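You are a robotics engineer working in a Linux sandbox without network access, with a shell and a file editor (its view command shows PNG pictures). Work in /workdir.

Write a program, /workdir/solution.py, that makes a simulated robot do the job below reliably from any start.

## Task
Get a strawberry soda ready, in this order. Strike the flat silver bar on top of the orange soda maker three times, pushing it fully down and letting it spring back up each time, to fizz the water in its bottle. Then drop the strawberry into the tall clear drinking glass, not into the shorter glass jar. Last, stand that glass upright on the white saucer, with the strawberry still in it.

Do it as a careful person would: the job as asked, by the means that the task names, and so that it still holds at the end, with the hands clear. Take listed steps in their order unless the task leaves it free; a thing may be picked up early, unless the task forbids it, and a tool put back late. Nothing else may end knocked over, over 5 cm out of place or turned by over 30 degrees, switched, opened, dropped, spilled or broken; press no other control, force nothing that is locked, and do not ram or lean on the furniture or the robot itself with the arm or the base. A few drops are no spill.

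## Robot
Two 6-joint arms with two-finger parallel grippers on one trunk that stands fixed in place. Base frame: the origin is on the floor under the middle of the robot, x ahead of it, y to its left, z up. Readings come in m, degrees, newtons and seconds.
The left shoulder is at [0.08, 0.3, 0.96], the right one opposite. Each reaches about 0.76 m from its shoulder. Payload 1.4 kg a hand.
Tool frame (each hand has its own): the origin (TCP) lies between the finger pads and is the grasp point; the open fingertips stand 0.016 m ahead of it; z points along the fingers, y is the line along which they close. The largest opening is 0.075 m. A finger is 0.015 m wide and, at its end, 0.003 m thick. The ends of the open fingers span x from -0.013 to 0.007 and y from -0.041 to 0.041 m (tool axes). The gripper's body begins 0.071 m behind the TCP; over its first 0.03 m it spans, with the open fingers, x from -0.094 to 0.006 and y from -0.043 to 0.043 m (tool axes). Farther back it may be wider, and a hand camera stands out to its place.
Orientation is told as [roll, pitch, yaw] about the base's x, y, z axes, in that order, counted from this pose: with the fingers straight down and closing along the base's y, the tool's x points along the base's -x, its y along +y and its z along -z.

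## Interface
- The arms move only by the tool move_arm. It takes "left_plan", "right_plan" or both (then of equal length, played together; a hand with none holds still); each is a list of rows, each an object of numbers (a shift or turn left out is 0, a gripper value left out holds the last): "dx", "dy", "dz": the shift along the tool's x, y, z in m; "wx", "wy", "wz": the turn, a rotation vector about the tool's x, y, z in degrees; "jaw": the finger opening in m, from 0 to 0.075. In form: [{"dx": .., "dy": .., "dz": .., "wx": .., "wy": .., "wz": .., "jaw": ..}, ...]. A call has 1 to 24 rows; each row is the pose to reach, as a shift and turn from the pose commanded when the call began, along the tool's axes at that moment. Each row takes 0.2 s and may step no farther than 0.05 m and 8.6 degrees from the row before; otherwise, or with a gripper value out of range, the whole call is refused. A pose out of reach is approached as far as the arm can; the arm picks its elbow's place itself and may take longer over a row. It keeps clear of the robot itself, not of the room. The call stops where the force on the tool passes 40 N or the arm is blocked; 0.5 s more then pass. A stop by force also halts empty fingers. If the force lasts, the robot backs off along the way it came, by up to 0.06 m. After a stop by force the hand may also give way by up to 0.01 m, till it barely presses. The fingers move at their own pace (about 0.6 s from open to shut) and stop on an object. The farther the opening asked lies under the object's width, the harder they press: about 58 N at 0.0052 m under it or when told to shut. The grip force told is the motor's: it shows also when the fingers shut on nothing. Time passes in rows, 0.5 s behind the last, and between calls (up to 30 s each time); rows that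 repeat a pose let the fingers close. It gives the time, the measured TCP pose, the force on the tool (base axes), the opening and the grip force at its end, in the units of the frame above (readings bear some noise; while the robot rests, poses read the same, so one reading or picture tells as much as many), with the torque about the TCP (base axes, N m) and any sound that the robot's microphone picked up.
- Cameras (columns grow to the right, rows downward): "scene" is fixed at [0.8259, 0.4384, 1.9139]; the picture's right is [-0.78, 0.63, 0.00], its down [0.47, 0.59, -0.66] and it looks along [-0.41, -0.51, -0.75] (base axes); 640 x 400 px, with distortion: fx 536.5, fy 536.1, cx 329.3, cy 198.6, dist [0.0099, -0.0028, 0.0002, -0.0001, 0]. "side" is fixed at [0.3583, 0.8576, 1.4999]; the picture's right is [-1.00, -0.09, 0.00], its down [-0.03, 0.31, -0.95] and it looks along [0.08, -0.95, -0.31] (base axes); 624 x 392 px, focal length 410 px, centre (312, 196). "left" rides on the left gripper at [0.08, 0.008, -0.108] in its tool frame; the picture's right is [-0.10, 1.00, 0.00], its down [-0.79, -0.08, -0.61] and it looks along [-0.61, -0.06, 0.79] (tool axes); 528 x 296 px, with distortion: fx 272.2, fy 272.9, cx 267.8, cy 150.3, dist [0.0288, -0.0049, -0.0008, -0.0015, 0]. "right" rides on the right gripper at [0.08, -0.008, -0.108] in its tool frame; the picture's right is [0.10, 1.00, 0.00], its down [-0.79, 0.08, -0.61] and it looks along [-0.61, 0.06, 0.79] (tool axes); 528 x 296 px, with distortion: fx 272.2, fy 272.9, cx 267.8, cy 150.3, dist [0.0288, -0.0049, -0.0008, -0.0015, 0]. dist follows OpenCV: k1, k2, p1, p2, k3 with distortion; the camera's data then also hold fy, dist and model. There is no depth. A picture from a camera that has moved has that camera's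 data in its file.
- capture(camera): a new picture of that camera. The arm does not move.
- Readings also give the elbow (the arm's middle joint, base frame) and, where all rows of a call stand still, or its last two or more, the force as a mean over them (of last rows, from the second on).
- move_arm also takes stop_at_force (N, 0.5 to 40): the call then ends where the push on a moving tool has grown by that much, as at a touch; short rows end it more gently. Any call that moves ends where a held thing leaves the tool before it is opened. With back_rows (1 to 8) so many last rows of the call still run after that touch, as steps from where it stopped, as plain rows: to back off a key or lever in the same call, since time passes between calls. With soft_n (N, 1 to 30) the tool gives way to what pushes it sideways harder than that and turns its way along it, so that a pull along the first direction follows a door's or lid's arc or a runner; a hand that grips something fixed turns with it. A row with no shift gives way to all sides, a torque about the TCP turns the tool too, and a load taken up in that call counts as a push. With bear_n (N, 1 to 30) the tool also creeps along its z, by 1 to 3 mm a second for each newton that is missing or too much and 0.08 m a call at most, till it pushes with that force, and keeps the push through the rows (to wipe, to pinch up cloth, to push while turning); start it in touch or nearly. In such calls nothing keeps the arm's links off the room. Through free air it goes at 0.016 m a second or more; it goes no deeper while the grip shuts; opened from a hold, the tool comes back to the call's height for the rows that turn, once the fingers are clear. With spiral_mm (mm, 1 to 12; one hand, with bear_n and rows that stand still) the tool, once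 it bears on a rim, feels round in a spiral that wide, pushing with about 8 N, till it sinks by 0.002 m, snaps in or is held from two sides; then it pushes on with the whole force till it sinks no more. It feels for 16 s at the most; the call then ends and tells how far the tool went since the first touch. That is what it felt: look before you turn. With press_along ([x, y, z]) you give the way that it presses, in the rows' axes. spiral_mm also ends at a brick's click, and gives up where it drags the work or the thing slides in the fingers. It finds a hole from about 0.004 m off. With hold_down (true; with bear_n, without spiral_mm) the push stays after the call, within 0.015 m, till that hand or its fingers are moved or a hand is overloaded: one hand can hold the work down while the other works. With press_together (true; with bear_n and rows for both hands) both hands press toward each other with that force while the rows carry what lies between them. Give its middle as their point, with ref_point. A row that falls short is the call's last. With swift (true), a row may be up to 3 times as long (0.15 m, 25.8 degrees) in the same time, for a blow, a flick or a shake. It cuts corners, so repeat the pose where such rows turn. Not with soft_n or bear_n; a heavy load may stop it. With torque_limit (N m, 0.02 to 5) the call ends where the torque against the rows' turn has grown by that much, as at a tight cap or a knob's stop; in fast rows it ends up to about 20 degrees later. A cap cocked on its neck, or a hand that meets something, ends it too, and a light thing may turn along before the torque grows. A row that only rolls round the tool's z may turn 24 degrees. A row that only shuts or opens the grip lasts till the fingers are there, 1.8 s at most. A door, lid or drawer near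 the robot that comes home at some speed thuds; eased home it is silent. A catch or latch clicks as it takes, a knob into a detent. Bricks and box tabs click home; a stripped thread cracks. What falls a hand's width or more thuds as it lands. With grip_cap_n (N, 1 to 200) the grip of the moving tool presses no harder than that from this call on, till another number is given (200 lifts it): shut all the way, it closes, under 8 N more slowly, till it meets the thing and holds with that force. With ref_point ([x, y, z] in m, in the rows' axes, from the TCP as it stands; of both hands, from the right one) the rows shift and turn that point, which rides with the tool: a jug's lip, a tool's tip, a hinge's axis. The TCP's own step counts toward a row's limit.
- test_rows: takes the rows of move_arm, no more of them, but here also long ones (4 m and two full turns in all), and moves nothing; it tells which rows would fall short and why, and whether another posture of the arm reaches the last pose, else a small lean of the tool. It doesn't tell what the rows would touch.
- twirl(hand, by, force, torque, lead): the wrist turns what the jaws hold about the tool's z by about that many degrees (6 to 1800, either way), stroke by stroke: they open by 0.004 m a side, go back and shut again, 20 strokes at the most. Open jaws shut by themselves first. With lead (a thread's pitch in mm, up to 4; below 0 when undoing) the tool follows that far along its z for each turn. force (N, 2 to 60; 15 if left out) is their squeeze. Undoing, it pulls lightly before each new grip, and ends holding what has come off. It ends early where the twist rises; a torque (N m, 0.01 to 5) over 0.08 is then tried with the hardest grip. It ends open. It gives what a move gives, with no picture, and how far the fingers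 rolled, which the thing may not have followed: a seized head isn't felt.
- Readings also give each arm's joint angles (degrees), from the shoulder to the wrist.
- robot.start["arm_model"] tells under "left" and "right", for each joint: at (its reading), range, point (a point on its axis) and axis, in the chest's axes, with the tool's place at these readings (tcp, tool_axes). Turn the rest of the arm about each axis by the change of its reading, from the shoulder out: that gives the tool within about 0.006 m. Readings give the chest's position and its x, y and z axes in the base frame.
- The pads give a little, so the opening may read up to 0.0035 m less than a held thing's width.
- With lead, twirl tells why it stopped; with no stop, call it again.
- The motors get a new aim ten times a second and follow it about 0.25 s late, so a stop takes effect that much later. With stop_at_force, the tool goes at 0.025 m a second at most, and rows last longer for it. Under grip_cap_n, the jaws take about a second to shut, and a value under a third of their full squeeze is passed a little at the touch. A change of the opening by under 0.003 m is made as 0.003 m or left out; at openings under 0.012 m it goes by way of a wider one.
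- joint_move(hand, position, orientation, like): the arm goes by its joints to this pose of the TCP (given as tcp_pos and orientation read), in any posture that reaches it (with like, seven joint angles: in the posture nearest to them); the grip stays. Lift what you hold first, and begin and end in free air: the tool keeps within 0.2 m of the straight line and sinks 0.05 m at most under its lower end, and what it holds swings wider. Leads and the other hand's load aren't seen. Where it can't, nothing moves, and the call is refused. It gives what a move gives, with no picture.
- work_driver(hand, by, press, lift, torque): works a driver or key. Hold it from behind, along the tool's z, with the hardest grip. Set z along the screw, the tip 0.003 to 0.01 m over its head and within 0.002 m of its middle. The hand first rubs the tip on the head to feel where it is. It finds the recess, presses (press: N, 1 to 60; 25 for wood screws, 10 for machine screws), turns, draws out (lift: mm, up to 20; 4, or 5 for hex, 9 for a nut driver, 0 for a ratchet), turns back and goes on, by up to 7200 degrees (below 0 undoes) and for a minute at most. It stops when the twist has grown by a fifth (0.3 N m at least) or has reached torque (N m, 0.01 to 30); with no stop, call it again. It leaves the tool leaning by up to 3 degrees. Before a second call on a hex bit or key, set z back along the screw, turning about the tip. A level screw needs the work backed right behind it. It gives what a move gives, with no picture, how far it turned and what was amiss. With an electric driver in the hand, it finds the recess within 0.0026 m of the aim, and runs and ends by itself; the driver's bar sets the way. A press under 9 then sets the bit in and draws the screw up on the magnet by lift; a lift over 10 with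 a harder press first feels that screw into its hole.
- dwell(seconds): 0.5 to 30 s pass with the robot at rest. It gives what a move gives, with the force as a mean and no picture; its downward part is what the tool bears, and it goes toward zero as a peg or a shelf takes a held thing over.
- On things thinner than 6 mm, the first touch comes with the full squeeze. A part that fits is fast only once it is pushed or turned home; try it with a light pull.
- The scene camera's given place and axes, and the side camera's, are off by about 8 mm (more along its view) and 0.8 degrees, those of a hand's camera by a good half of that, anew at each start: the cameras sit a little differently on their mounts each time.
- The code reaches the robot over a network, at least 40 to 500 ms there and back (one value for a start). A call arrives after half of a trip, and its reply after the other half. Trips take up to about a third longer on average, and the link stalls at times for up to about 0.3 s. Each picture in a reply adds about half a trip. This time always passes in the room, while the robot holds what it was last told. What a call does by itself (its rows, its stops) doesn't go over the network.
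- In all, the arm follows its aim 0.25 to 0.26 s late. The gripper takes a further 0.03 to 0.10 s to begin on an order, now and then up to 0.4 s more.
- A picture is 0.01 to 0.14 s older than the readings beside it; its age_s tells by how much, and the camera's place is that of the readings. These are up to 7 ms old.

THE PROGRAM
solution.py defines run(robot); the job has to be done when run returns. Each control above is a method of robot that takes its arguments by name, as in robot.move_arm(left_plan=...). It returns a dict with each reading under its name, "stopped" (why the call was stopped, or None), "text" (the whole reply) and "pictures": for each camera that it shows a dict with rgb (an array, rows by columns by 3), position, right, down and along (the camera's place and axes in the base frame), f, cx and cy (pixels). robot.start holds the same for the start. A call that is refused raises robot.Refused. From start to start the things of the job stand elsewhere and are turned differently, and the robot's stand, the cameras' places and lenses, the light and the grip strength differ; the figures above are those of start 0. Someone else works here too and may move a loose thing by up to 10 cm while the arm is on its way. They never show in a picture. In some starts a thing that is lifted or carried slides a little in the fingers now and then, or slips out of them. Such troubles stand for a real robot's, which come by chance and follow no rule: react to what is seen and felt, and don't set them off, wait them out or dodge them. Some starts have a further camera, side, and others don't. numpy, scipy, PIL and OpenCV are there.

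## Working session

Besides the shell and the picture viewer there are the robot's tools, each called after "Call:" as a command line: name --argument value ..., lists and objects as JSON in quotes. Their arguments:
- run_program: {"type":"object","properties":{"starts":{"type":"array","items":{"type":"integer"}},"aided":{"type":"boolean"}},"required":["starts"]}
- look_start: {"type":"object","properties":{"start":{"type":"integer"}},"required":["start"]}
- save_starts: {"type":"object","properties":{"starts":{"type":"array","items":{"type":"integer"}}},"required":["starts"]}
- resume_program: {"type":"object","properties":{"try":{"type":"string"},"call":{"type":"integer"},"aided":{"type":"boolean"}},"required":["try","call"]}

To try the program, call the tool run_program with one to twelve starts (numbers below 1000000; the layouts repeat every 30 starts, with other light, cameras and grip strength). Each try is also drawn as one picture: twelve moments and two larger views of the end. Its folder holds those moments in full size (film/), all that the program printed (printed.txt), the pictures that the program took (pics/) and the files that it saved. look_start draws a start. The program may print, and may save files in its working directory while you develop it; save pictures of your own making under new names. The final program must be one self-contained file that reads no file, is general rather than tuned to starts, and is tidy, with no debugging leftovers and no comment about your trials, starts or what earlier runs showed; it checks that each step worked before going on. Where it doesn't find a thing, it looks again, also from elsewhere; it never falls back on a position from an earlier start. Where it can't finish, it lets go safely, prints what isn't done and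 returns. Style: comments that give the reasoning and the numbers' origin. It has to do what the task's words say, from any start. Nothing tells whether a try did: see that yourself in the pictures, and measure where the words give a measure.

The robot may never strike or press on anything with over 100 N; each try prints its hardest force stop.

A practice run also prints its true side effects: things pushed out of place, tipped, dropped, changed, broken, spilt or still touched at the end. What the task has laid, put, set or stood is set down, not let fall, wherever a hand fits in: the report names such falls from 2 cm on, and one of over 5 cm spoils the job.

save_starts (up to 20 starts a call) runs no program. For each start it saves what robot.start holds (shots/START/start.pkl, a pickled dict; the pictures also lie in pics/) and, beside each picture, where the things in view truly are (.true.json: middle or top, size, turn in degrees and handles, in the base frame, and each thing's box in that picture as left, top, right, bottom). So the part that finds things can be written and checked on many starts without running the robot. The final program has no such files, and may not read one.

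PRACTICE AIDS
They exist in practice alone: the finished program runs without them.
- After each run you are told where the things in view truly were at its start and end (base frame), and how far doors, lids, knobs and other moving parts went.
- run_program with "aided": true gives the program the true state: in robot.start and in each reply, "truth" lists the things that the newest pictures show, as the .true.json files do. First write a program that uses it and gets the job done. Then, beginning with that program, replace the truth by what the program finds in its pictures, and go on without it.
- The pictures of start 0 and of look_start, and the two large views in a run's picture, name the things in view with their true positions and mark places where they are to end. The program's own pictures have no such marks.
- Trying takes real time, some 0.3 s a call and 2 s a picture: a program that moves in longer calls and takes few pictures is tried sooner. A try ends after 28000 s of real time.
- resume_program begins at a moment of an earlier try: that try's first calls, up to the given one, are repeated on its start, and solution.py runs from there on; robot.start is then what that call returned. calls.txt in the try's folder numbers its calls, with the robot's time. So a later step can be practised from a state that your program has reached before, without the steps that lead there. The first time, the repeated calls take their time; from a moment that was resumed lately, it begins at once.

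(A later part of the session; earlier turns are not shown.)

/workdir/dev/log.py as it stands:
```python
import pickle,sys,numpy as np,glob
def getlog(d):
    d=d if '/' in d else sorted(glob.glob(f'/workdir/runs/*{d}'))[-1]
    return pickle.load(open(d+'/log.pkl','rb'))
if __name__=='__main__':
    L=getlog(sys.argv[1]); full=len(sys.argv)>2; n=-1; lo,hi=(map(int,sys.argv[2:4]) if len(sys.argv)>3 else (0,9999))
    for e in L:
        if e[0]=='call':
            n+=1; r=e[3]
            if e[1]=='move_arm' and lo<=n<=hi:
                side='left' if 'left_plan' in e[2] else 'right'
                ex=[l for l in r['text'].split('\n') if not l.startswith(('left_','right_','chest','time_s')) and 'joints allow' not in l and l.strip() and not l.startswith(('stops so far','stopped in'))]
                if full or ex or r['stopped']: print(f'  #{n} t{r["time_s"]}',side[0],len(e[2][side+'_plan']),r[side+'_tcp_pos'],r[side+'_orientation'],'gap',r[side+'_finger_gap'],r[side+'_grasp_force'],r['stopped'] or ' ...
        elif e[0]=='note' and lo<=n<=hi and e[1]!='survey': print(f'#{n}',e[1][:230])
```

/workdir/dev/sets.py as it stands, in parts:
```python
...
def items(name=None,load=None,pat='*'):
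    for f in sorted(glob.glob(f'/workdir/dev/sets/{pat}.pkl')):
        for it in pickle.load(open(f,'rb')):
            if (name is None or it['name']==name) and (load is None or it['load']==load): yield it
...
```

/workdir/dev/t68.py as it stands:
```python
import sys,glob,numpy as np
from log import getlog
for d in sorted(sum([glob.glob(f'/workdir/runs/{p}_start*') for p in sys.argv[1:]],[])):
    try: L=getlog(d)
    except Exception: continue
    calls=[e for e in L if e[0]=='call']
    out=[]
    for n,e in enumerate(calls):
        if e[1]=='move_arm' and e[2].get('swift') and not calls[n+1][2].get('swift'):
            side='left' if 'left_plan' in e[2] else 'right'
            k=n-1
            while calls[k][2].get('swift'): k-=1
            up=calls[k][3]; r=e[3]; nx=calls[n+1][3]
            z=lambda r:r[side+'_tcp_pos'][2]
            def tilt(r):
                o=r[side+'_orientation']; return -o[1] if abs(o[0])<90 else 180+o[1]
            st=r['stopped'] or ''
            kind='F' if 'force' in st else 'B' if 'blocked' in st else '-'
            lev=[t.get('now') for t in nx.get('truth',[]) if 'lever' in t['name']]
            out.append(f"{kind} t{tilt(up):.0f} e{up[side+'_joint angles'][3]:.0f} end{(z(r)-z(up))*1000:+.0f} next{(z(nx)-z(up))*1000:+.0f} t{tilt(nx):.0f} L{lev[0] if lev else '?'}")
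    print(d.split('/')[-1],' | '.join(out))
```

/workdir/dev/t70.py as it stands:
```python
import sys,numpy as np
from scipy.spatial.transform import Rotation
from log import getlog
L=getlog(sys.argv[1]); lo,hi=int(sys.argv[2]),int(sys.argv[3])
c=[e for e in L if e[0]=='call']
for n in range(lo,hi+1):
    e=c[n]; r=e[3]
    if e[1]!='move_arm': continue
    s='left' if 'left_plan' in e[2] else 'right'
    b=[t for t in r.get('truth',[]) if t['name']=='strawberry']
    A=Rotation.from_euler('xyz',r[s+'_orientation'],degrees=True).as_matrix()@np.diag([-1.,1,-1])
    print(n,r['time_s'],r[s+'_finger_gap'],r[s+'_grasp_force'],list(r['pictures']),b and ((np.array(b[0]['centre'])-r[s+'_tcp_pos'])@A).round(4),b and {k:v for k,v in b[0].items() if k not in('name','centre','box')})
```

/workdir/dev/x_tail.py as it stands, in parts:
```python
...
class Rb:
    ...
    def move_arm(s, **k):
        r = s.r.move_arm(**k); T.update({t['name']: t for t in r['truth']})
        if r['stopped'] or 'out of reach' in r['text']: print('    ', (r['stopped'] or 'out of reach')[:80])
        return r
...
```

Call:
run_program --starts '[72,66,43,36,41,40,38,33]' --aided true

```text
start 72: the program ran to its end; ended at 208 s after 162 calls; force stops 0; side effects: none; picture: runs/055_start72/film.png
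truly, at the start (base frame, m): soda maker lever middle [0.766, 0.17, 1.245], turned to -0.0 degrees (shut 0.0, open 8.0); strawberry middle [0.568, 0.193, 0.905], turned -172.0 degrees; water glass middle [0.502, 0.014, 0.945], turned -88.0 degrees; saucer middle [0.479, 0.376, 0.902], turned 109.0 degrees; berry bowl middle [0.53, -0.55, 0.916], turned 90.0 degrees; utensil drawer middle [0.6, 0.4, 0.748], slid to 0.0 (shut 0.0, open 0.359); spoon drawer middle [0.601, -0.185, 0.748], slid to 0.0 (shut 0.0, open 0.359); scrub brush middle [0.51, 0.59, 0.925], turned 90.0 degrees; ice maker water jug middle [0.709, -0.306, 0.995], turned -90.0 degrees; ice bin middle [0.71, -0.194, 0.965], turned -90.0 degrees
truly, at the end (base frame, m): soda maker lever middle [0.766, 0.17, 1.245], turned to -0.0 degrees (shut 0.0, open 8.0); strawberry middle [0.491, 0.38, 0.919], turned -147.0 degrees; water glass middle [0.485, 0.377, 0.95], turned -44.0 degrees; saucer middle [0.479, 0.376, 0.902], turned 109.0 degrees; scrub brush middle [0.51, 0.59, 0.925], turned 90.0 degrees; berry bowl middle [0.53, -0.55, 0.916], turned 90.0 degrees; ice maker button middle [0.676, -0.31, 1.15], slid to -0.0 (shut 0.0, open 0.004)
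truly, parts that move: soda maker lever turns from 0 (shut) to 8 (open) degrees: -0 at the start, -0 to 7.3 on the way, -0 at the end; utensil drawer slides from 0 (shut) to 359 (open) mm: 0 at the start, 0 to 0 on the way, 0 at the end; spoon drawer slides from 0 (shut) to 359 (open) mm: 0 at the start, 0 to 0 on the way, 0 at the end; soda maker seal slides from 0 (shut) to 8 (open) mm: -0 at the start, -0 to 6.8 on the way, -0 at the end; ice maker button slides from 0 (shut) to 4 (open) mm: -0 at the start, -0 to -0 on the way, -0 at the end; water filter tap turns from 0 (shut) to 90 (open) degrees: -0 at the start, -0 to -0 on the way, -0 at the end; yogurt maker button slides from 0 (shut) to 4 (open) mm: -0 at the start, -0 to -0 on the way, -0 at the end
cpu 40

start 66: the program ran to its end; ended at 271 s after 235 calls; force stops 0; side effects: none; picture: runs/055_start66/film.png
truly, at the start (base frame, m): soda maker lever middle [0.766, 0.22, 1.245], turned to -0.0 degrees (shut 0.0, open 8.0); strawberry middle [0.459, 0.263, 0.905], turned 101.0 degrees; water glass middle [0.55, 0.098, 0.945], turned -168.0 degrees; saucer middle [0.492, 0.396, 0.902], turned -27.0 degrees; berry bowl middle [0.53, -0.5, 0.916], turned 90.0 degrees; spoon drawer middle [0.601, -0.135, 0.748], slid to 0.0 (shut 0.0, open 0.359); utensil drawer middle [0.6, 0.45, 0.748], slid to 0.0 (shut 0.0, open 0.359); scrub brush middle [0.51, 0.64, 0.925], turned 90.0 degrees; ice maker water jug middle [0.709, -0.256, 0.995], turned -90.0 degrees; soda maker bottle middle [0.73, 0.22, 1.012], turned -90.0 degrees; ice bin middle [0.71, -0.144, 0.965], turned -90.0 degrees
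truly, at the end (base frame, m): soda maker lever middle [0.766, 0.22, 1.245], turned to -0.0 degrees (shut 0.0, open 8.0); strawberry middle [0.497, 0.402, 0.921], turned 117.0 degrees; water glass middle [0.482, 0.403, 0.95], turned -140.0 degrees; saucer middle [0.492, 0.396, 0.902], turned -27.0 degrees; berry bowl middle [0.53, -0.5, 0.916], turned 90.0 degrees; scrub brush middle [0.51, 0.64, 0.925], turned 90.0 degrees
truly, parts that move: soda maker lever turns from 0 (shut) to 8 (open) degrees: -0 at the start, -0 to 1.9 on the way, -0 at the end; spoon drawer slides from 0 (shut) to 359 (open) mm: 0 at the start, 0 to 0 on the way, 0 at the end; utensil drawer slides from 0 (shut) to 359 (open) mm: 0 at the start, 0 to 0 on the way, 0 at the end; soda maker seal slides from 0 (shut) to 8 (open) mm: -0 at the start, -0 to 1.8 on the way, -0 at the end; ice maker button slides from 0 (shut) to 4 (open) mm: -0 at the start, -0 to -0 on the way, -0 at the end; water filter tap turns from 0 (shut) to 90 (open) degrees: -0 at the start, -0 to -0 on the way, -0 at the end; yogurt maker button slides from 0 (shut) to 4 (open) mm: -0 at the start, -0 to -0 on the way, -0 at the end
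cpu 49

start 43: the program ran to its end; ended at 206 s after 164 calls; force stops 0; side effects: none; picture: runs/055_start43/film.png
truly, at the start (base frame, m): soda maker lever middle [0.666, -0.03, 1.245], turned to -0.0 degrees (shut 0.0, open 8.0); strawberry middle [0.322, 0.092, 0.905], turned 113.0 degrees; water glass middle [0.441, -0.123, 0.945], turned -104.0 degrees; saucer middle [0.398, 0.234, 0.902], turned 93.0 degrees; scrub brush middle [0.41, 0.39, 0.925], turned 90.0 degrees; yogurt jar middle [0.48, 0.53, 0.933], turned -90.0 degrees; water filter tap middle [0.63, 0.217, 1.068], turned to -0.0 degrees (shut 0.0, open 90.0); yogurt maker button middle [0.588, 0.48, 0.934], slid to -0.0 (shut 0.0, open 0.004); utensil drawer middle [0.5, 0.2, 0.748], slid to 0.0 (shut 0.0, open 0.359); ice maker button middle [0.576, -0.51, 1.15], slid to -0.0 (shut 0.0, open 0.004); berry bowl middle [0.43, -0.75, 0.916], turned 90.0 degrees; filtered water jug middle [0.665, 0.25, 0.964], turned -90.0 degrees; gravity water filter middle [0.68, 0.25, 0.989], turned -90.0 degrees; ice maker water jug middle [0.609, -0.506, 0.995], turned -90.0 degrees; water filter crock middle [0.68, 0.25, 1.143], turned -90.0 degrees; spoon drawer middle [0.501, -0.385, 0.748], slid to 0.0 (shut 0.0, open 0.359)
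truly, at the end (base frame, m): soda maker lever middle [0.666, -0.03, 1.245], turned to -0.0 degrees (shut 0.0, open 8.0); strawberry middle [0.413, 0.24, 0.92], turned 121.0 degrees; water glass middle [0.404, 0.232, 0.95], turned -74.0 degrees; saucer middle [0.398, 0.234, 0.902], turned 93.0 degrees; scrub brush middle [0.41, 0.39, 0.925], turned 90.0 degrees; yogurt jar middle [0.48, 0.53, 0.933], turned -90.0 degrees; ice maker button middle [0.576, -0.51, 1.15], slid to -0.0 (shut 0.0, open 0.004); yogurt starter cup middle [0.45, 0.69, 0.92], turned 90.0 degrees; yogurt maker button middle [0.588, 0.48, 0.934], slid to -0.0 (shut 0.0, open 0.004); ice maker water jug middle [0.609, -0.506, 0.995], turned -90.0 degrees; ice bin middle [0.61, -0.394, 0.965], turned -90.0 degrees; berry bowl middle [0.43, -0.75, 0.916], turned 90.0 degrees; yogurt maker lid middle [0.677, 0.53, 1.025], turned to -0.0 degrees (shut 0.0, open 100.0); water filter tap middle [0.63, 0.217, 1.068], turned to -0.0 degrees (shut 0.0, open 90.0); spoon drawer middle [0.501, -0.385, 0.748], slid to 0.0 (shut 0.0, open 0.359)
truly, parts that move: soda maker lever turns from 0 (shut) to 8 (open) degrees: -0 at the start, -0 to 7.3 on the way, -0 at the end; water filter tap turns from 0 (shut) to 90 (open) degrees: -0 at the start, -0 to -0 on the way, -0 at the end; yogurt maker button slides from 0 (shut) to 4 (open) mm: -0 at the start, -0 to -0 on the way, -0 at the end; utensil drawer slides from 0 (shut) to 359 (open) mm: 0 at the start, 0 to 0 on the way, 0 at the end; ice maker button slides from 0 (shut) to 4 (open) mm: -0 at the start, -0 to -0 on the way, -0 at the end; spoon drawer slides from 0 (shut) to 359 (open) mm: 0 at the start, 0 to 0 on the way, 0 at the end; yogurt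 maker lid turns from 0 (shut) to 100 (open) degrees: -0 at the start, -0 to -0 on the way, -0 at the end; soda maker seal slides from 0 (shut) to 8 (open) mm: -0 at the start, -0 to 6.8 on the way, -0 at the end
cpu 50

start 36: the program ran to its end; ended at 193 s after 164 calls; force stops 0; side effects: none; picture: runs/055_start36/film.png
truly, at the start (base frame, m): soda maker lever middle [0.766, 0.22, 1.245], turned to -0.0 degrees (shut 0.0, open 8.0); strawberry middle [0.459, 0.263, 0.905], turned 101.0 degrees; water glass middle [0.55, 0.098, 0.945], turned -168.0 degrees; saucer middle [0.492, 0.396, 0.902], turned -27.0 degrees; berry bowl middle [0.53, -0.5, 0.916], turned 90.0 degrees; spoon drawer middle [0.601, -0.135, 0.748], slid to 0.0 (shut 0.0, open 0.359); utensil drawer middle [0.6, 0.45, 0.748], slid to 0.0 (shut 0.0, open 0.359); scrub brush middle [0.51, 0.64, 0.925], turned 90.0 degrees; ice maker water jug middle [0.709, -0.256, 0.995], turned -90.0 degrees; soda maker bottle middle [0.73, 0.22, 1.012], turned -90.0 degrees; ice bin middle [0.71, -0.144, 0.965], turned -90.0 degrees
truly, at the end (base frame, m): soda maker lever middle [0.766, 0.22, 1.245], turned to -0.0 degrees (shut 0.0, open 8.0); strawberry middle [0.508, 0.406, 0.921], turned 114.0 degrees; water glass middle [0.495, 0.4, 0.95], turned -136.0 degrees; saucer middle [0.492, 0.396, 0.902], turned -27.0 degrees; berry bowl middle [0.53, -0.5, 0.916], turned 90.0 degrees; scrub brush middle [0.51, 0.64, 0.925], turned 90.0 degrees
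truly, parts that move: soda maker lever turns from 0 (shut) to 8 (open) degrees: -0 at the start, -0 to 1.9 on the way, -0 at the end; spoon drawer slides from 0 (shut) to 359 (open) mm: 0 at the start, 0 to 0 on the way, 0 at the end; utensil drawer slides from 0 (shut) to 359 (open) mm: 0 at the start, 0 to 0 on the way, 0 at the end; soda maker seal slides from 0 (shut) to 8 (open) mm: -0 at the start, -0 to 1.8 on the way, -0 at the end; ice maker button slides from 0 (shut) to 4 (open) mm: -0 at the start, -0 to -0 on the way, -0 at the end; water filter tap turns from 0 (shut) to 90 (open) degrees: -0 at the start, -0 to -0 on the way, -0 at the end; yogurt maker button slides from 0 (shut) to 4 (open) mm: -0 at the start, -0 to -0 on the way, -0 at the end
cpu 46

start 41: the program ran to its end; ended at 308 s after 243 calls; force stops 0; side effects: none; picture: runs/055_start41/film.png
truly, at the start (base frame, m): soda maker lever middle [0.716, 0.02, 1.245], turned to -0.0 degrees (shut 0.0, open 8.0); strawberry middle [0.471, 0.039, 0.905], turned 8.0 degrees; water glass middle [0.495, -0.141, 0.945], turned 120.0 degrees; saucer middle [0.424, 0.22, 0.902], turned 73.0 degrees; scrub brush middle [0.46, 0.44, 0.925], turned 90.0 degrees; spoon drawer middle [0.551, -0.335, 0.748], slid to 0.0 (shut 0.0, open 0.359); utensil drawer middle [0.55, 0.25, 0.748], slid to 0.0 (shut 0.0, open 0.359); yogurt jar middle [0.53, 0.58, 0.933], turned -90.0 degrees; ice bin middle [0.66, -0.344, 0.965], turned -90.0 degrees; ice maker water jug middle [0.659, -0.456, 0.995], turned -90.0 degrees; yogurt maker button middle [0.638, 0.53, 0.934], slid to -0.0 (shut 0.0, open 0.004); filtered water jug middle [0.715, 0.3, 0.964], turned -90.0 degrees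; gravity water filter middle [0.73, 0.3, 0.989], turned -90.0 degrees; wrap drawer middle [0.545, 0.25, 0.518], slid to 0.0 (shut 0.0, open 0.359)
truly, at the end (base frame, m): soda maker lever middle [0.716, 0.019, 1.245], turned to -0.0 degrees (shut 0.0, open 8.0); strawberry middle [0.438, 0.226, 0.921], turned 5.0 degrees; water glass middle [0.426, 0.219, 0.95], turned 145.0 degrees; saucer middle [0.424, 0.22, 0.902], turned 73.0 degrees; scrub brush middle [0.46, 0.44, 0.925], turned 90.0 degrees; yogurt jar middle [0.53, 0.58, 0.933], turned -90.0 degrees; berry bowl middle [0.48, -0.7, 0.916], turned 90.0 degrees; yogurt maker button middle [0.638, 0.53, 0.934], slid to -0.0 (shut 0.0, open 0.004); yogurt starter cup middle [0.5, 0.74, 0.92], turned 90.0 degrees; ice maker water jug middle [0.659, -0.456, 0.995], turned -90.0 degrees
truly, parts that move: soda maker lever turns from 0 (shut) to 8 (open) degrees: -0 at the start, -0 to 7.3 on the way, -0 at the end; spoon drawer slides from 0 (shut) to 359 (open) mm: 0 at the start, 0 to 0 on the way, 0 at the end; utensil drawer slides from 0 (shut) to 359 (open) mm: 0 at the start, 0 to 0 on the way, 0 at the end; yogurt maker button slides from 0 (shut) to 4 (open) mm: -0 at the start, -0 to -0 on the way, -0 at the end; wrap drawer slides from 0 (shut) to 359 (open) mm: 0 at the start, 0 to 0 on the way, 0 at the end; water filter tap turns from 0 (shut) to 90 (open) degrees: -0 at the start, -0 to -0 on the way, -0 at the end; soda maker seal slides from 0 (shut) to 8 (open) mm: -0 at the start, -0 to 6.8 on the way, -0 at the end; ice maker button slides from 0 (shut) to 4 (open) mm: -0 at the start, -0 to -0 on the way, -0 at the end
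cpu 52

start 40: the program ran to its end; ended at 205 s after 159 calls; force stops 0; side effects: none; picture: runs/055_start40/film.png
truly, at the start (base frame, m): soda maker lever middle [0.716, 0.22, 1.245], turned to -0.0 degrees (shut 0.0, open 8.0); strawberry middle [0.371, 0.15, 0.905], turned 76.0 degrees; water glass middle [0.522, 0.05, 0.945], turned -39.0 degrees; saucer middle [0.491, 0.352, 0.902], turned -166.0 degrees; berry bowl middle [0.48, -0.5, 0.916], turned 90.0 degrees; utensil drawer middle [0.55, 0.45, 0.748], slid to 0.0 (shut 0.0, open 0.359); spoon drawer middle [0.551, -0.135, 0.748], slid to 0.0 (shut 0.0, open 0.359); ice maker water jug middle [0.659, -0.256, 0.995], turned -90.0 degrees; scrub brush middle [0.46, 0.64, 0.925], turned 90.0 degrees; soda maker bottle middle [0.68, 0.22, 1.012], turned -90.0 degrees; ice bin middle [0.66, -0.144, 0.965], turned -90.0 degrees; ice maker button middle [0.626, -0.26, 1.15], slid to -0.0 (shut 0.0, open 0.004); water filter tap middle [0.68, 0.467, 1.068], turned to -0.0 degrees (shut 0.0, open 90.0)
truly, at the end (base frame, m): soda maker lever middle [0.716, 0.22, 1.245], turned to -0.0 degrees (shut 0.0, open 8.0); strawberry middle [0.508, 0.353, 0.919], turned 108.0 degrees; water glass middle [0.497, 0.353, 0.95], turned -5.0 degrees; saucer middle [0.491, 0.352, 0.902], turned -166.0 degrees; berry bowl middle [0.48, -0.5, 0.916], turned 90.0 degrees; scrub brush middle [0.46, 0.64, 0.925], turned 90.0 degrees; ice maker button middle [0.626, -0.26, 1.15], slid to -0.0 (shut 0.0, open 0.004); water filter tap middle [0.68, 0.467, 1.068], turned to -0.0 degrees (shut 0.0, open 90.0); brown egg middle [0.505, -0.731, 0.922], turned 90.0 degrees; blender speed dial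 middle [0.657, -0.58, 0.975], turned to 0.0 degrees (shut 0.0, open 120.0)
truly, parts that move: soda maker lever turns from 0 (shut) to 8 (open) degrees: -0 at the start, -0 to 7.3 on the way, -0 at the end; utensil drawer slides from 0 (shut) to 359 (open) mm: 0 at the start, 0 to 0 on the way, 0 at the end; spoon drawer slides from 0 (shut) to 359 (open) mm: 0 at the start, 0 to 0 on the way, 0 at the end; ice maker button slides from 0 (shut) to 4 (open) mm: -0 at the start, -0 to -0 on the way, -0 at the end; water filter tap turns from 0 (shut) to 90 (open) degrees: -0 at the start, -0 to -0 on the way, -0 at the end; soda maker seal slides from 0 (shut) to 8 (open) mm: -0 at the start, -0 to 6.8 on the way, -0 at the end; blender speed dial turns from 0 (shut) to 120 (open) degrees: 0 at the start, 0 to 0 on the way, 0 at the end; yogurt maker button slides from 0 (shut) to 4 (open) mm: -0 at the start, -0 to -0 on the way, -0 at the end
cpu 41

start 38: the program ran to its end; ended at 489 s after 422 calls; force stops 0; side effects: berry broken; picture: runs/055_start38/film.png
truly, at the start (base frame, m): soda maker lever middle [0.766, 0.17, 1.245], turned to -0.0 degrees (shut 0.0, open 8.0); strawberry middle [0.449, 0.058, 0.905], turned 106.0 degrees; water glass middle [0.548, -0.074, 0.945], turned -32.0 degrees; saucer middle [0.564, 0.209, 0.902], turned 97.0 degrees; berry bowl middle [0.53, -0.55, 0.916], turned 90.0 degrees; utensil drawer middle [0.6, 0.4, 0.748], slid to 0.0 (shut 0.0, open 0.359); spoon drawer middle [0.601, -0.185, 0.748], slid to 0.0 (shut 0.0, open 0.359); scrub brush middle [0.51, 0.59, 0.925], turned 90.0 degrees; ice maker water jug middle [0.709, -0.306, 0.995], turned -90.0 degrees; ice bin middle [0.71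, -0.194, 0.965], turned -90.0 degrees
truly, at the end (base frame, m): soda maker lever middle [0.766, 0.17, 1.245], turned to -0.0 degrees (shut 0.0, open 8.0); strawberry middle [0.57, 0.207, 0.919], turned 140.0 degrees; water glass middle [0.566, 0.208, 0.95], turned 14.0 degrees; saucer middle [0.564, 0.209, 0.902], turned 97.0 degrees; berry bowl middle [0.53, -0.55, 0.916], turned 90.0 degrees; scrub brush middle [0.51, 0.59, 0.925], turned 90.0 degrees; ice maker button middle [0.676, -0.31, 1.15], slid to -0.0 (shut 0.0, open 0.004)
truly, parts that move: soda maker lever turns from 0 (shut) to 8 (open) degrees: -0 at the start, -0 to 7.3 on the way, -0 at the end; utensil drawer slides from 0 (shut) to 359 (open) mm: 0 at the start, 0 to 0 on the way, 0 at the end; spoon drawer slides from 0 (shut) to 359 (open) mm: 0 at the start, 0 to 0 on the way, 0 at the end; water filter tap turns from 0 (shut) to 90 (open) degrees: -0 at the start, -0 to -0 on the way, -0 at the end; soda maker seal slides from 0 (shut) to 8 (open) mm: -0 at the start, -0 to 6.8 on the way, -0 at the end; ice maker button slides from 0 (shut) to 4 (open) mm: -0 at the start, -0 to -0 on the way, -0 at the end
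cpu 57

start 33: the program ran to its end; ended at 220 s after 150 calls; force stops 0; side effects: none; picture: runs/055_start33/film.png
truly, at the start (base frame, m): soda maker lever middle [0.766, 0.17, 1.245], turned to -0.0 degrees (shut 0.0, open 8.0); strawberry middle [0.434, 0.155, 0.905], turned -83.0 degrees; water glass middle [0.574, 0.131, 0.945], turned -166.0 degrees; saucer middle [0.525, 0.315, 0.902], turned 166.0 degrees; berry bowl middle [0.53, -0.55, 0.916], turned 90.0 degrees; utensil drawer middle [0.6, 0.4, 0.748], slid to 0.0 (shut 0.0, open 0.359); spoon drawer middle [0.601, -0.185, 0.748], slid to 0.0 (shut 0.0, open 0.359); scrub brush middle [0.51, 0.59, 0.925], turned 90.0 degrees; ice maker water jug middle [0.709, -0.306, 0.995], turned -90.0 degrees; ice bin middle [0.71, -0.194, 0.965], turned -90.0 degrees
truly, at the end (base frame, m): soda maker lever middle [0.766, 0.17, 1.245], turned to -0.0 degrees (shut 0.0, open 8.0); strawberry middle [0.534, 0.317, 0.919], turned -60.0 degrees; water glass middle [0.529, 0.314, 0.95], turned -146.0 degrees; saucer middle [0.525, 0.315, 0.902], turned 166.0 degrees; berry bowl middle [0.53, -0.55, 0.916], turned 90.0 degrees; scrub brush middle [0.51, 0.59, 0.925], turned 90.0 degrees; ice maker button middle [0.676, -0.31, 1.15], slid to -0.0 (shut 0.0, open 0.004)
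truly, parts that move: soda maker lever turns from 0 (shut) to 8 (open) degrees: -0 at the start, -0 to 7.3 on the way, -0 at the end; utensil drawer slides from 0 (shut) to 359 (open) mm: 0 at the start, 0 to 0 on the way, 0 at the end; spoon drawer slides from 0 (shut) to 359 (open) mm: 0 at the start, 0 to 0 on the way, 0 at the end; soda maker seal slides from 0 (shut) to 8 (open) mm: -0 at the start, -0 to 6.8 on the way, -0 at the end; ice maker button slides from 0 (shut) to 4 (open) mm: -0 at the start, -0 to -0 on the way, -0 at the end; water filter tap turns from 0 (shut) to 90 (open) degrees: -0 at the start, -0 to -0 on the way, -0 at the end; yogurt maker button slides from 0 (shut) to 4 (open) mm: -0 at the start, -0 to -0 on the way, -0 at the end
cpu 45
```

```bash
cd /workdir/dev; python3 summ.py 055; python3 t68.py 055; python3 log.py 055_start38 | cut -c1-200 | grep -v "^#[0-9]* \(glass \[\|soda\|saucer\|lower\|watch\)" | head -90
```

```text
055_start33 150 calls; lever 1.6 7.3 7.3 | final [2, -1, 49] nudged [] 
    #50 STOP the arm was blocked (hand on something outside); #85 strawberry gap 0.0244; #120 glass gap 0.0658; #148 on saucer? 0.0058 cpu 45
055_start36 164 calls; lever 1.2 1.6 1.9 | final [2, 4, 48] nudged [(131, [-7, 5, 2])] 
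    #55 STOP the arm was blocked (hand on something outside); #59 STOP the arm was blocked (hand on something outside); #63 STOP the arm was blocked (hand on something outside); #91 strawberry gap 0.0250; #129 glass gap 0.0659; #162 on saucer? 0.0094 cpu 46
055_start38 422 calls; lever 1.1 1.9 7.3 | final [3, -1, 48] nudged [(141, [-11, -4, 0]), (272, [3, -14, 1]), (274, [8, -11, 0])] 
    #55 STOP the arm was blocked (hand on something outside); #60 STOP the arm was blocked (hand on something outside); #76 SETBACK the strawberry isn't where it was; #105 strawberry gap 0.0243; #140 glass gap 0.0666; #156 SETBACK the glass was in the way; #185 strawberry gap 0.0238; #243 strawberry gap 0.0000; #243 SETBACK the fingers missed the strawberry; #269 glass gap 0.0682; #280 STOP the arm was blocked; #280 SETBACK stopped in row 1 (right hand): the arm was; #312 glass gap 0.0663; #329 SETBACK the glass was in the way; #360 strawberry gap 0.0240; #395 glass gap 0.0639; #420 on saucer? 0.0043 cpu 57
055_start40 159 calls; lever 7.3 7.3 2.1 | final [6, 1, 48] nudged [] 
    #60 STOP the arm was blocked (hand on something outside); #87 strawberry gap 0.0242; #126 glass gap 0.0665; #157 on saucer? 0.0070 cpu 41
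055_start41 243 calls; lever 1.6 1.6 7.3 | final [1, -1, 48] nudged [] 
    #54 STOP the arm was blocked (hand on something outside); #59 STOP the arm was blocked (hand on something outside); #94 strawberry gap 0.0249; #136 glass gap 0.0667; #169 SETBACK the saucer isn't where it was; #216 glass gap 0.0680; #241 on saucer? 0.0045 cpu 52
055_start43 164 calls; lever 7.3 7.3 7.3 | final [6, -2, 48] nudged [] 
    #88 strawberry gap 0.0246; #129 glass gap 0.0661; #162 on saucer? 0.0080 cpu 50
055_start66 235 calls; lever 1.5 1.9 -0. | final [-12, 8, 48] nudged [(148, [-6, 5, 3])] 
    #50 STOP the arm was blocked (hand on something outside); #54 STOP the arm was blocked (hand on something outside); #59 STOP the arm was blocked (hand on something outside); #73 SETBACK the strawberry isn't where it was; #103 strawberry gap 0.0252; #146 glass gap 0.0636; #157 SETBACK the glass has slid in the fingers; #202 glass gap 0.0648; #233 on saucer? 0.0083 cpu 49
055_start72 162 calls; lever 1.8 7.3 7.3 | final [6, 1, 49] nudged [] 
    #50 STOP the arm was blocked (hand on something outside); #87 strawberry gap 0.0234; #125 glass gap 0.0669; #160 on saucer? 0.0085 cpu 40
055_start33 B t116 e44 end-23 next-9 t110 L-0.0 | - t114 e46 end-52 next+6 t114 L-0.0 | - t115 e46 end-51 next+8 t114 L-0.0
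055_start36 B t99 e39 end-31 next-7 t97 L-0.0 | B t98 e41 end-27 next-5 t96 L-0.0 | B t98 e39 end-28 next-4 t96 L-0.0
055_start38 B t111 e43 end-24 next-8 t106 L-0.0 | B t109 e39 end-34 next-5 t108 L-0.0 | - t108 e37 end-49 next-6 t107 L-0.0
055_start40 - t100 e59 end-51 next+14 t100 L-0.0 | - t100 e58 end-53 next+18 t100 L-0.0 | B t100 e57 end-37 next-8 t96 L-0.0
055_start41 B t111 e47 end-26 next-0 t107 L-0.0 | B t109 e40 end-34 next-7 t106 L-0.0 | - t108 e39 end-51 next+3 t108 L-0.0
055_start43 - t101 e57 end-51 next+16 t100 L-0.0 | - t100 e56 end-53 next+16 t100 L-0.0 | - t100 e56 end-56 next+7 t100 L-0.0
055_start66 B t99 e42 end-24 next-2 t96 L-0.0 | B t99 e42 end-28 next-2 t96 L-0.0 | B t98 e34 end-31 next-3 t98 L-0.0
055_start72 B t111 e48 end-27 next-2 t107 L-0.0 | - t108 e44 end-54 next+3 t108 L-0.0 | - t109 e45 end-57 next-2 t109 L-0.0
#26 leads {saucer: [[0.5498, 0.2024, 0.89], [0.7269, -0.2857, 0.89], [0.651, -0.2331, 0.89]], strawberry: [[0.4452, 0.0651, 0.89]], glass: [[0.5432, -0.0745, 0.89], [0.6238, -0.0127, 0.89]], soda make
#38 strawberry [[[0.4490, 0.0510, 0.8910], 0.7900, 1.0000]] true [0.449, 0.058, 0.905]
#50 beyond 0.0080
#54 up [0.0005, -0.0, -0.0002] lever -0.0000
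  #55 t99.0 l 3 [0.6949, 0.167, 1.2798] [177.9, -60.1, 169.4] gap 0.0199 0.2 stopped in row 3 (left hand): the arm was blocked (hand on something outside); the commanded pose is now the measured one [
#55 strike 110.0000 [-0.0098, 0.0031, -0.0246] lever 1.1000
#59 up [-0.0018, -0.0004, 0.0035] lever -0.0000
  #60 t104.6 l 3 [0.6927, 0.1677, 1.2737] [178.6, -63.8, 168.7] gap 0.0201 0.1 stopped in row 3 (left hand): the arm was blocked (hand on something outside); the commanded pose is now the measured one
#60 strike 110.0000 [-0.012, 0.0038, -0.0307] lever 1.9000
#64 up [-0.0005, 0.0002, 0.0] lever -0.0000
  #65 t109.5 l 3 [0.6991, 0.1644, 1.2552] [178.4, -67.9, 168.5] gap 0.0201 0.0  ['heard: click']
#65 strike 110.0000 [-0.0056, 0.0005, -0.0492] lever 7.3000
#73 strawberry [[[0.4430, 0.0730, 0.8990], 0.7900, 1.0000]] true [0.449, 0.058, 0.905]
#73 berry plan right [44.1911, 25.0000] 44.1911
#76 strawberry [[[0.4780, 0.0050, 0.8940], 0.7600, 1.0000]] true [0.481, -0.015, 0.905]
#76 SETBACK the strawberry isn't where it was
#81 in glass? 0.0734 0.7750
#85 strawberry [[[0.4820, -0.0380, 0.8960], 0.7800, 1.0000]] true [0.489, -0.033, 0.905]
#87 strawberry [[[0.4870, -0.0410, 0.8960], 0.7800, 1.0000]] true [0.489, -0.033, 0.905]
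#87 berry plan left [-23.6254, 45.0000] -38.8001
#90 strawberry [[[0.4890, -0.0360, 0.8960], 0.7600, 1.0000]] true [0.489, -0.033, 0.905]
#93 strawberry [[[0.4910, -0.0350, 0.8950], 0.7600, 1.0000]] true [0.489, -0.033, 0.905]
#98 lowest [0.0024, -0.0021, 0.0055] -0.0085
#104 straddle [0.001, -0.0007, 0.0065]
#105 strawberry gap 0.0243
#121 in glass? 0.0735 0.7784
#123 strawberry [[[0.4860, -0.0230, 0.8980], 0.7900, 1.0000]] true [0.488, -0.034, 0.905]
#125 strawberry [[[0.4870, -0.0190, 0.8950], 0.7900, 1.0000]] true [0.488, -0.034, 0.905]
#140 glass gap 0.0666
#156 SETBACK the glass was in the way
#163 strawberry [[[0.4880, -0.0190, 0.8950], 0.7900, 1.0000]] true [0.488, -0.034, 0.905]
#163 berry plan right [33.2668, 20.0000] 33.2668
#166 strawberry [[[0.4880, -0.0280, 0.8950], 0.7700, 1.0000]] true [0.488, -0.034, 0.905]
#171 strawberry [[[0.4870, -0.0300, 0.8960], 0.7500, 1.0000]] true [0.488, -0.034, 0.905]
#180 lowest [0.001, 0.0005, -0.0042] -0.0013
#184 straddle [0.0011, 0.0006, 0.0002]
#185 strawberry gap 0.0238
#200 strawberry [] true [0.486, -0.034, 0.905]
#202 strawberry [] true [0.486, -0.034, 0.905]
#222 leads {strawberry: [[0.4844, -0.0272, 0.89]]}
#224 strawberry [[[0.4970, -0.0140, 0.8770], 0.7100, 1.0000]] true [0.486, -0.034, 0.905]
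#224 berry plan right [33.1711, 20.0000] 33.1711
#227 strawberry [[[0.5000, -0.0210, 0.8760], 0.6300, 1.0000]] true [0.486, -0.034, 0.905]
#229 strawberry [[[0.4970, -0.0230, 0.8810], 0.5600, 1.0000]] true [0.486, -0.034, 0.905]
#235 lowest [0.0041, 0.0018, 0.0103] -0.0105
#242 straddle [0.0034, 0.0018, 0.0117]
#243 strawberry gap 0.0000
#243 SETBACK the fingers missed the strawberry
#252 strawberry [[[0.4820, -0.0470, 0.8890], 0.7900, 1.0000]] true [0.48, -0.036, 0.905]
#269 glass gap 0.0682
  #280 t342.4 r 1 [0.5619, -0.0391, 1.0148] [-1.7, -60.2, 7.1] gap 0.0663 26.1 stopped in row 1 (right hand): the arm was blocked; the commanded pose is now the measured one 
#280 SETBACK stopped in row 1 (right hand): the arm was blocked; the commanded pose is now the measured one
#289 in glass? 0.0915 0.7017
#293 strawberry [[[0.4840, -0.0490, 0.8900], 0.8000, 1.0000]] true [0.48, -0.036, 0.905]
#312 glass gap 0.0663
#329 SETBACK the glass was in the way
#336 strawberry [[[0.4850, -0.0490, 0.8890], 0.7900, 1.0000]] true [0.48, -0.036, 0.905]
#336 berry plan left [-39.3909, 25.0000] -39.3909
#339 strawberry [[[0.4850, -0.0420, 0.8920], 0.7500, 1.0000]] true [0.48, -0.036, 0.905]
#342 strawberry [[[0.4860, -0.0400, 0.8930], 0.7400, 1.0000]] true [0.48, -0.036, 0.905]
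#352 lowest [-0.0013, 0.001, -0.0013] -0.0104
#359 straddle [-0.0002, 0.0001, 0.0006]
#360 strawberry gap 0.0240
  #372 t437.4 l 1 [0.5649, 0.0639, 1.0418] [-1.2, -49.6, -44.8] gap 0.0389 0.0  ['heard: thud']
#374 in glass? 0.0038 0.7916
#376 in glass? 0.0034 0.7745
#395 glass gap 0.0639
#420 in glass? 0.0029 0.7884
#420 on saucer? 0.0043
```

```bash
cd /workdir/dev; python3 t70.py 055_start38 94 118 | cut -c1-170; python3 t70.py 055_start38 176 196| cut -c1-170;  python3 t70.py 055_start38 234 246| cut -c1-170; python3 t70.py 055_start38 356 372| cut -c1-170
```

```text
94 147.4 0.0486 0.0 [] [0.0072 0.0007 0.0145] {'size': [0.027, 0.027, 0.031], 'yaw': 104.0, 'tilt': 0, 'foot_top_z': [0.89, 0.921]}
95 148.2 0.0486 0.0 [] [0.0119 0.0018 0.0152] {'size': [0.027, 0.027, 0.031], 'yaw': 104.0, 'tilt': 0, 'foot_top_z': [0.89, 0.921]}
96 149.0 0.0486 0.1 [] [0.0114 0.0019 0.0143] {'size': [0.027, 0.027, 0.031], 'yaw': 104.0, 'tilt': 0, 'foot_top_z': [0.89, 0.921]}
97 149.8 0.0486 0.0 [] [0.0104 0.0023 0.0112] {'size': [0.027, 0.027, 0.031], 'yaw': 104.0, 'tilt': 0, 'foot_top_z': [0.89, 0.921]}
98 150.7 0.0486 0.1 [] [0.0091 0.0023 0.0095] {'size': [0.027, 0.027, 0.031], 'yaw': 104.0, 'tilt': 0, 'foot_top_z': [0.89, 0.921]}
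99 151.5 0.0486 0.1 [] [0.0091 0.0024 0.0094] {'size': [0.027, 0.027, 0.031], 'yaw': 104.0, 'tilt': 0, 'foot_top_z': [0.89, 0.921]}
100 152.3 0.0486 0.1 [] [0.0091 0.0023 0.0095] {'size': [0.027, 0.027, 0.031], 'yaw': 104.0, 'tilt': 0, 'foot_top_z': [0.89, 0.921]}
101 153.2 0.0486 0.1 [] [0.0086 0.0017 0.0095] {'size': [0.027, 0.027, 0.031], 'yaw': 104.0, 'tilt': 0, 'foot_top_z': [0.89, 0.921]}
102 154.0 0.0486 0.1 [] [0.0084 0.0015 0.0106] {'size': [0.027, 0.027, 0.031], 'yaw': 104.0, 'tilt': 0, 'foot_top_z': [0.89, 0.921]}
103 154.8 0.0486 0.0 [] [0.0077 0.0013 0.0109] {'size': [0.027, 0.027, 0.031], 'yaw': 104.0, 'tilt': 0, 'foot_top_z': [0.89, 0.921]}
104 155.7 0.0486 0.1 [] [0.0084 0.0016 0.0116] {'size': [0.027, 0.027, 0.031], 'yaw': 104.0, 'tilt': 0, 'foot_top_z': [0.89, 0.921]}
105 158.3 0.0243 5.1 [] [0.0082 0.     0.0118] {'size': [0.027, 0.027, 0.031], 'yaw': 104.0, 'tilt': 0, 'foot_top_z': [0.891, 0.922]}
106 160.0 0.0243 0.0 [] [ 0.0249 -0.0004  0.028 ] {'size': [0.027, 0.027, 0.031], 'yaw': 104.0, 'tilt': 0, 'foot_top_z': [0.89, 0.921]}
107 161.6 0.0243 0.1 [] [0.1035 0.0016 0.1125] {'size': [0.027, 0.027, 0.031], 'yaw': 104.0, 'tilt': 0, 'foot_top_z': [0.89, 0.921]}
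108 162.8 0.0243 0.1 [] [ 0.0397 -0.01    0.1543] {'size': [0.027, 0.027, 0.031], 'yaw': 104.0, 'tilt': 0, 'foot_top_z': [0.89, 0.921]}
110 165.1 0.0243 0.1 [] [ 0.175  -0.0029  0.022 ] {'size': [0.027, 0.027, 0.031], 'yaw': 104.0, 'tilt': 0, 'foot_top_z': [0.89, 0.921]}
111 166.1 0.0243 0.1 [] [0.1444 0.0009 0.0095] {'size': [0.027, 0.027, 0.031], 'yaw': 104.0, 'tilt': 0, 'foot_top_z': [0.89, 0.921]}
112 166.9 0.0243 0.0 [] [0.1468 0.0005 0.0114] {'size': [0.027, 0.027, 0.031], 'yaw': 104.0, 'tilt': 0, 'foot_top_z': [0.89, 0.921]}
113 167.7 0.0243 0.1 [] [ 0.1549 -0.0002  0.0179] {'size': [0.027, 0.027, 0.031], 'yaw': 104.0, 'tilt': 0, 'foot_top_z': [0.89, 0.921]}
115 169.4 0.0243 0.1 [] [ 0.1578 -0.0024  0.0192] {'size': [0.027, 0.027, 0.031], 'yaw': 104.0, 'tilt': 0, 'foot_top_z': [0.89, 0.921]}
116 170.2 0.0243 0.0 [] [ 0.1543 -0.0081  0.0206] {'size': [0.027, 0.027, 0.031], 'yaw': 104.0, 'tilt': 0, 'foot_top_z': [0.89, 0.921]}
117 171.2 0.0393 0.0 [] [ 0.1541 -0.0082  0.0201] {'size': [0.027, 0.027, 0.031], 'yaw': 104.0, 'tilt': 0, 'foot_top_z': [0.89, 0.921]}
118 173.9 0.0393 0.1 [] [-0.1745 -0.0035  0.3105] {'size': [0.027, 0.027, 0.031], 'yaw': 104.0, 'tilt': 0, 'foot_top_z': [0.89, 0.921]}
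176 231.1 0.05 0.0 [] [ 0.0085 -0.004   0.0237] {'size': [0.027, 0.027, 0.031], 'yaw': 104.0, 'tilt': 0, 'foot_top_z': [0.89, 0.921]}
177 231.9 0.05 0.0 [] [ 0.0071 -0.0038  0.0191] {'size': [0.027, 0.027, 0.031], 'yaw': 104.0, 'tilt': 0, 'foot_top_z': [0.89, 0.921]}
178 232.7 0.05 0.0 [] [ 0.0045 -0.0034  0.0137] {'size': [0.027, 0.027, 0.031], 'yaw': 104.0, 'tilt': 0, 'foot_top_z': [0.89, 0.921]}
179 233.5 0.05 0.1 [] [ 0.001  -0.0034  0.0077] {'size': [0.027, 0.027, 0.031], 'yaw': 104.0, 'tilt': 0, 'foot_top_z': [0.89, 0.921]}
180 234.4 0.05 0.1 [] [ 0.0013 -0.0035  0.0072] {'size': [0.027, 0.027, 0.031], 'yaw': 104.0, 'tilt': 0, 'foot_top_z': [0.89, 0.921]}
181 235.2 0.05 0.1 [] [ 0.0012 -0.0042  0.0072] {'size': [0.027, 0.027, 0.031], 'yaw': 104.0, 'tilt': 0, 'foot_top_z': [0.89, 0.921]}
182 236.0 0.05 0.1 [] [ 0.0011 -0.0039  0.0072] {'size': [0.027, 0.027, 0.031], 'yaw': 104.0, 'tilt': 0, 'foot_top_z': [0.89, 0.921]}
183 236.8 0.05 0.1 [] [ 0.0014 -0.0037  0.0078] {'size': [0.027, 0.027, 0.031], 'yaw': 104.0, 'tilt': 0, 'foot_top_z': [0.89, 0.921]}
184 237.7 0.05 0.1 [] [ 0.003  -0.0036  0.0113] {'size': [0.027, 0.027, 0.031], 'yaw': 104.0, 'tilt': 0, 'foot_top_z': [0.89, 0.921]}
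185 240.1 0.0238 12.4 [] [ 0.0033 -0.0038  0.0099] {'size': [0.027, 0.027, 0.031], 'yaw': 104.0, 'tilt': 1, 'foot_top_z': [0.89, 0.922]}
186 241.3 0.0235 0.1 [] [ 0.0153 -0.0026  0.0402] {'size': [0.027, 0.027, 0.031], 'yaw': 104.0, 'tilt': 1, 'foot_top_z': [0.89, 0.921]}
187 242.7 0.0235 0.1 [] [ 0.0799 -0.0045  0.1175] {'size': [0.027, 0.027, 0.031], 'yaw': 104.0, 'tilt': 1, 'foot_top_z': [0.89, 0.921]}
188 244.4 0.0235 0.1 [] [0.0173 0.1074 0.1525] {'size': [0.027, 0.027, 0.031], 'yaw': 104.0, 'tilt': 1, 'foot_top_z': [0.89, 0.921]}
190 246.6 0.0235 0.1 [] [0.1267 0.1132 0.1057] {'size': [0.027, 0.027, 0.031], 'yaw': 104.0, 'tilt': 1, 'foot_top_z': [0.89, 0.921]}
191 247.6 0.0235 0.1 [] [0.1051 0.1179 0.086 ] {'size': [0.027, 0.027, 0.031], 'yaw': 104.0, 'tilt': 1, 'foot_top_z': [0.89, 0.921]}
192 248.4 0.0235 0.0 [] [0.1059 0.1182 0.0874] {'size': [0.027, 0.027, 0.031], 'yaw': 104.0, 'tilt': 1, 'foot_top_z': [0.89, 0.921]}
193 249.2 0.0235 0.0 [] [0.1053 0.1177 0.0919] {'size': [0.027, 0.027, 0.031], 'yaw': 104.0, 'tilt': 1, 'foot_top_z': [0.89, 0.921]}
195 250.8 0.0235 0.0 [] [0.1071 0.1218 0.0986] {'size': [0.027, 0.027, 0.031], 'yaw': 104.0, 'tilt': 1, 'foot_top_z': [0.89, 0.921]}
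196 252.2 0.0384 0.1 [] [0.1068 0.1212 0.0994] {'size': [0.027, 0.027, 0.031], 'yaw': 104.0, 'tilt': 1, 'foot_top_z': [0.89, 0.921]}
234 285.4 0.0479 0.1 [] [ 0.0177 -0.0029  0.0007] {'size': [0.027, 0.027, 0.031], 'yaw': 104.0, 'tilt': 1, 'foot_top_z': [0.89, 0.921]}
235 286.2 0.0479 0.0 [] [ 0.0175 -0.0027  0.0002] {'size': [0.027, 0.027, 0.031], 'yaw': 104.0, 'tilt': 1, 'foot_top_z': [0.89, 0.921]}
236 287.0 0.0479 0.0 [] [ 0.0175 -0.0031  0.0004] {'size': [0.027, 0.027, 0.031], 'yaw': 104.0, 'tilt': 1, 'foot_top_z': [0.89, 0.921]}
237 287.8 0.0479 0.2 [] [ 0.0173 -0.0033  0.0004] {'size': [0.027, 0.027, 0.031], 'yaw': 104.0, 'tilt': 1, 'foot_top_z': [0.89, 0.921]}
238 288.6 0.0479 0.1 [] [ 0.0173 -0.0031  0.0005] {'size': [0.027, 0.027, 0.031], 'yaw': 104.0, 'tilt': 1, 'foot_top_z': [0.89, 0.921]}
239 289.4 0.0479 0.0 [] [ 0.0174 -0.0032  0.0009] {'size': [0.027, 0.027, 0.031], 'yaw': 104.0, 'tilt': 1, 'foot_top_z': [0.89, 0.921]}
240 290.3 0.0479 0.1 [] [ 0.0174 -0.0035  0.0008] {'size': [0.027, 0.027, 0.031], 'yaw': 104.0, 'tilt': 1, 'foot_top_z': [0.89, 0.921]}
241 291.1 0.0479 0.1 [] [ 0.0173 -0.0028  0.0007] {'size': [0.027, 0.027, 0.031], 'yaw': 104.0, 'tilt': 1, 'foot_top_z': [0.89, 0.921]}
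242 291.9 0.0479 0.0 [] [ 0.0175 -0.003   0.0019] {'size': [0.027, 0.027, 0.031], 'yaw': 104.0, 'tilt': 1, 'foot_top_z': [0.89, 0.921]}
243 295.5 0.0 8.5 [] [ 0.0235 -0.0031 -0.0015] {'size': [0.027, 0.027, 0.031], 'yaw': 107.0, 'tilt': 1, 'foot_top_z': [0.89, 0.921]}
244 296.7 0.0491 0.1 [] [ 0.0233  0.0021 -0.0002] {'size': [0.027, 0.027, 0.031], 'yaw': 107.0, 'tilt': 1, 'foot_top_z': [0.89, 0.921]}
245 297.8 0.0491 0.0 [] [0.0161 0.0018 0.0152] {'size': [0.027, 0.027, 0.031], 'yaw': 107.0, 'tilt': 1, 'foot_top_z': [0.89, 0.921]}
246 299.2 0.0491 0.1 [] [0.0872 0.0003 0.1138] {'size': [0.027, 0.027, 0.031], 'yaw': 107.0, 'tilt': 1, 'foot_top_z': [0.89, 0.921]}
356 419.3 0.05 0.0 [] [ 0.0036 -0.0006  0.0054] {'size': [0.027, 0.027, 0.031], 'yaw': 107.0, 'tilt': 1, 'foot_top_z': [0.89, 0.921]}
357 420.1 0.05 0.0 [] [ 0.0041 -0.001   0.0057] {'size': [0.027, 0.027, 0.031], 'yaw': 107.0, 'tilt': 1, 'foot_top_z': [0.89, 0.921]}
358 421.0 0.05 0.1 [] [ 0.0048 -0.0007  0.0054] {'size': [0.027, 0.027, 0.031], 'yaw': 107.0, 'tilt': 1, 'foot_top_z': [0.89, 0.921]}
359 421.8 0.05 0.2 [] [ 0.0057 -0.0005  0.0062] {'size': [0.027, 0.027, 0.031], 'yaw': 107.0, 'tilt': 1, 'foot_top_z': [0.89, 0.921]}
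360 424.5 0.024 5.9 [] [ 0.0058 -0.0009  0.0058] {'size': [0.027, 0.027, 0.031], 'yaw': 107.0, 'tilt': 0, 'foot_top_z': [0.89, 0.921]}
361 425.6 0.024 6.4 [] [ 0.0055 -0.0013  0.0065] {'size': [0.027, 0.027, 0.031], 'yaw': 107.0, 'tilt': 1, 'foot_top_z': [0.921, 0.952]}
362 427.2 0.024 6.7 [] [ 0.0066 -0.0002  0.006 ] {'size': [0.027, 0.027, 0.031], 'yaw': 106.0, 'tilt': 14, 'foot_top_z': [1.018, 1.057]}
363 429.1 0.024 6.8 [] [ 0.0041 -0.003   0.0045] {'size': [0.027, 0.027, 0.031], 'yaw': 100.0, 'tilt': 5, 'foot_top_z': [1.032, 1.066]}
365 431.3 0.024 7.1 [] [ 0.0063 -0.001   0.0047] {'size': [0.027, 0.027, 0.031], 'yaw': 98.0, 'tilt': 25, 'foot_top_z': [1.038, 1.082]}
366 432.3 0.024 6.4 [] [ 0.0074 -0.0001  0.0054] {'size': [0.027, 0.027, 0.031], 'yaw': 98.0, 'tilt': 24, 'foot_top_z': [1.004, 1.047]}
367 433.1 0.024 6.6 [] [ 0.0067 -0.0005  0.0046] {'size': [0.027, 0.027, 0.031], 'yaw': 98.0, 'tilt': 24, 'foot_top_z': [1.004, 1.047]}
368 433.9 0.024 7.0 [] [ 0.0065 -0.0021  0.0055] {'size': [0.027, 0.027, 0.031], 'yaw': 98.0, 'tilt': 24, 'foot_top_z': [1.013, 1.057]}
370 435.6 0.024 6.6 [] [ 0.0056 -0.0037  0.0052] {'size': [0.027, 0.027, 0.031], 'yaw': 98.0, 'tilt': 26, 'foot_top_z': [1.033, 1.078]}
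371 436.4 0.024 7.1 [] [ 0.0062 -0.0041  0.0054] {'size': [0.027, 0.027, 0.031], 'yaw': 98.0, 'tilt': 25, 'foot_top_z': [1.012, 1.056]}
372 437.4 0.0389 0.0 [] [ 0.0938 -0.0009  0.0854] {'size': [0.027, 0.027, 0.031], 'yaw': 119.0, 'tilt': 11, 'foot_top_z': [0.897, 0.933]}
```

```bash
cd /workdir/dev; cat > mk2.py <<'E'
import sys
from log import getlog
L=getlog(sys.argv[1]); n=int(sys.argv[2]); c=[e for e in L if e[0]=='call']
kw=c[n][2]; side='left' if 'left_plan' in kw else 'right'
open('/workdir/solution.py','w').write(f'''import numpy as np
ROWS={kw[side+"_plan"]!r}
s={side!r}
def run(robot):
    def mv(rows,**kw):
        r=robot.move_arm(**{{s+'_plan':rows}},**kw)
        b=[t for t in r.get('truth',[]) if t['name']=='strawberry']
        print(r['time_s'],r[s+'_finger_gap'],r[s+'_grasp_force'],r[s+'_tcp_pos'],b and b[0]['centre'],r['stopped'] or '')
    g=robot.start[s+'_finger_gap']
    bare=[{{k:v for k,v in row.items() if k!='jaw'}} for row in ROWS]
    third=[{{k:v/6 for k,v in bare[-1].items()}}]
'''+''.join('    '+l+'\n' for l in sys.argv[3].split('\n')))
E
python3 mk2.py 055_start38 106 "mv([{'jaw':g}]); mv([{}])
for i in range(8): mv(third)"
```

```text
(no output)
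```

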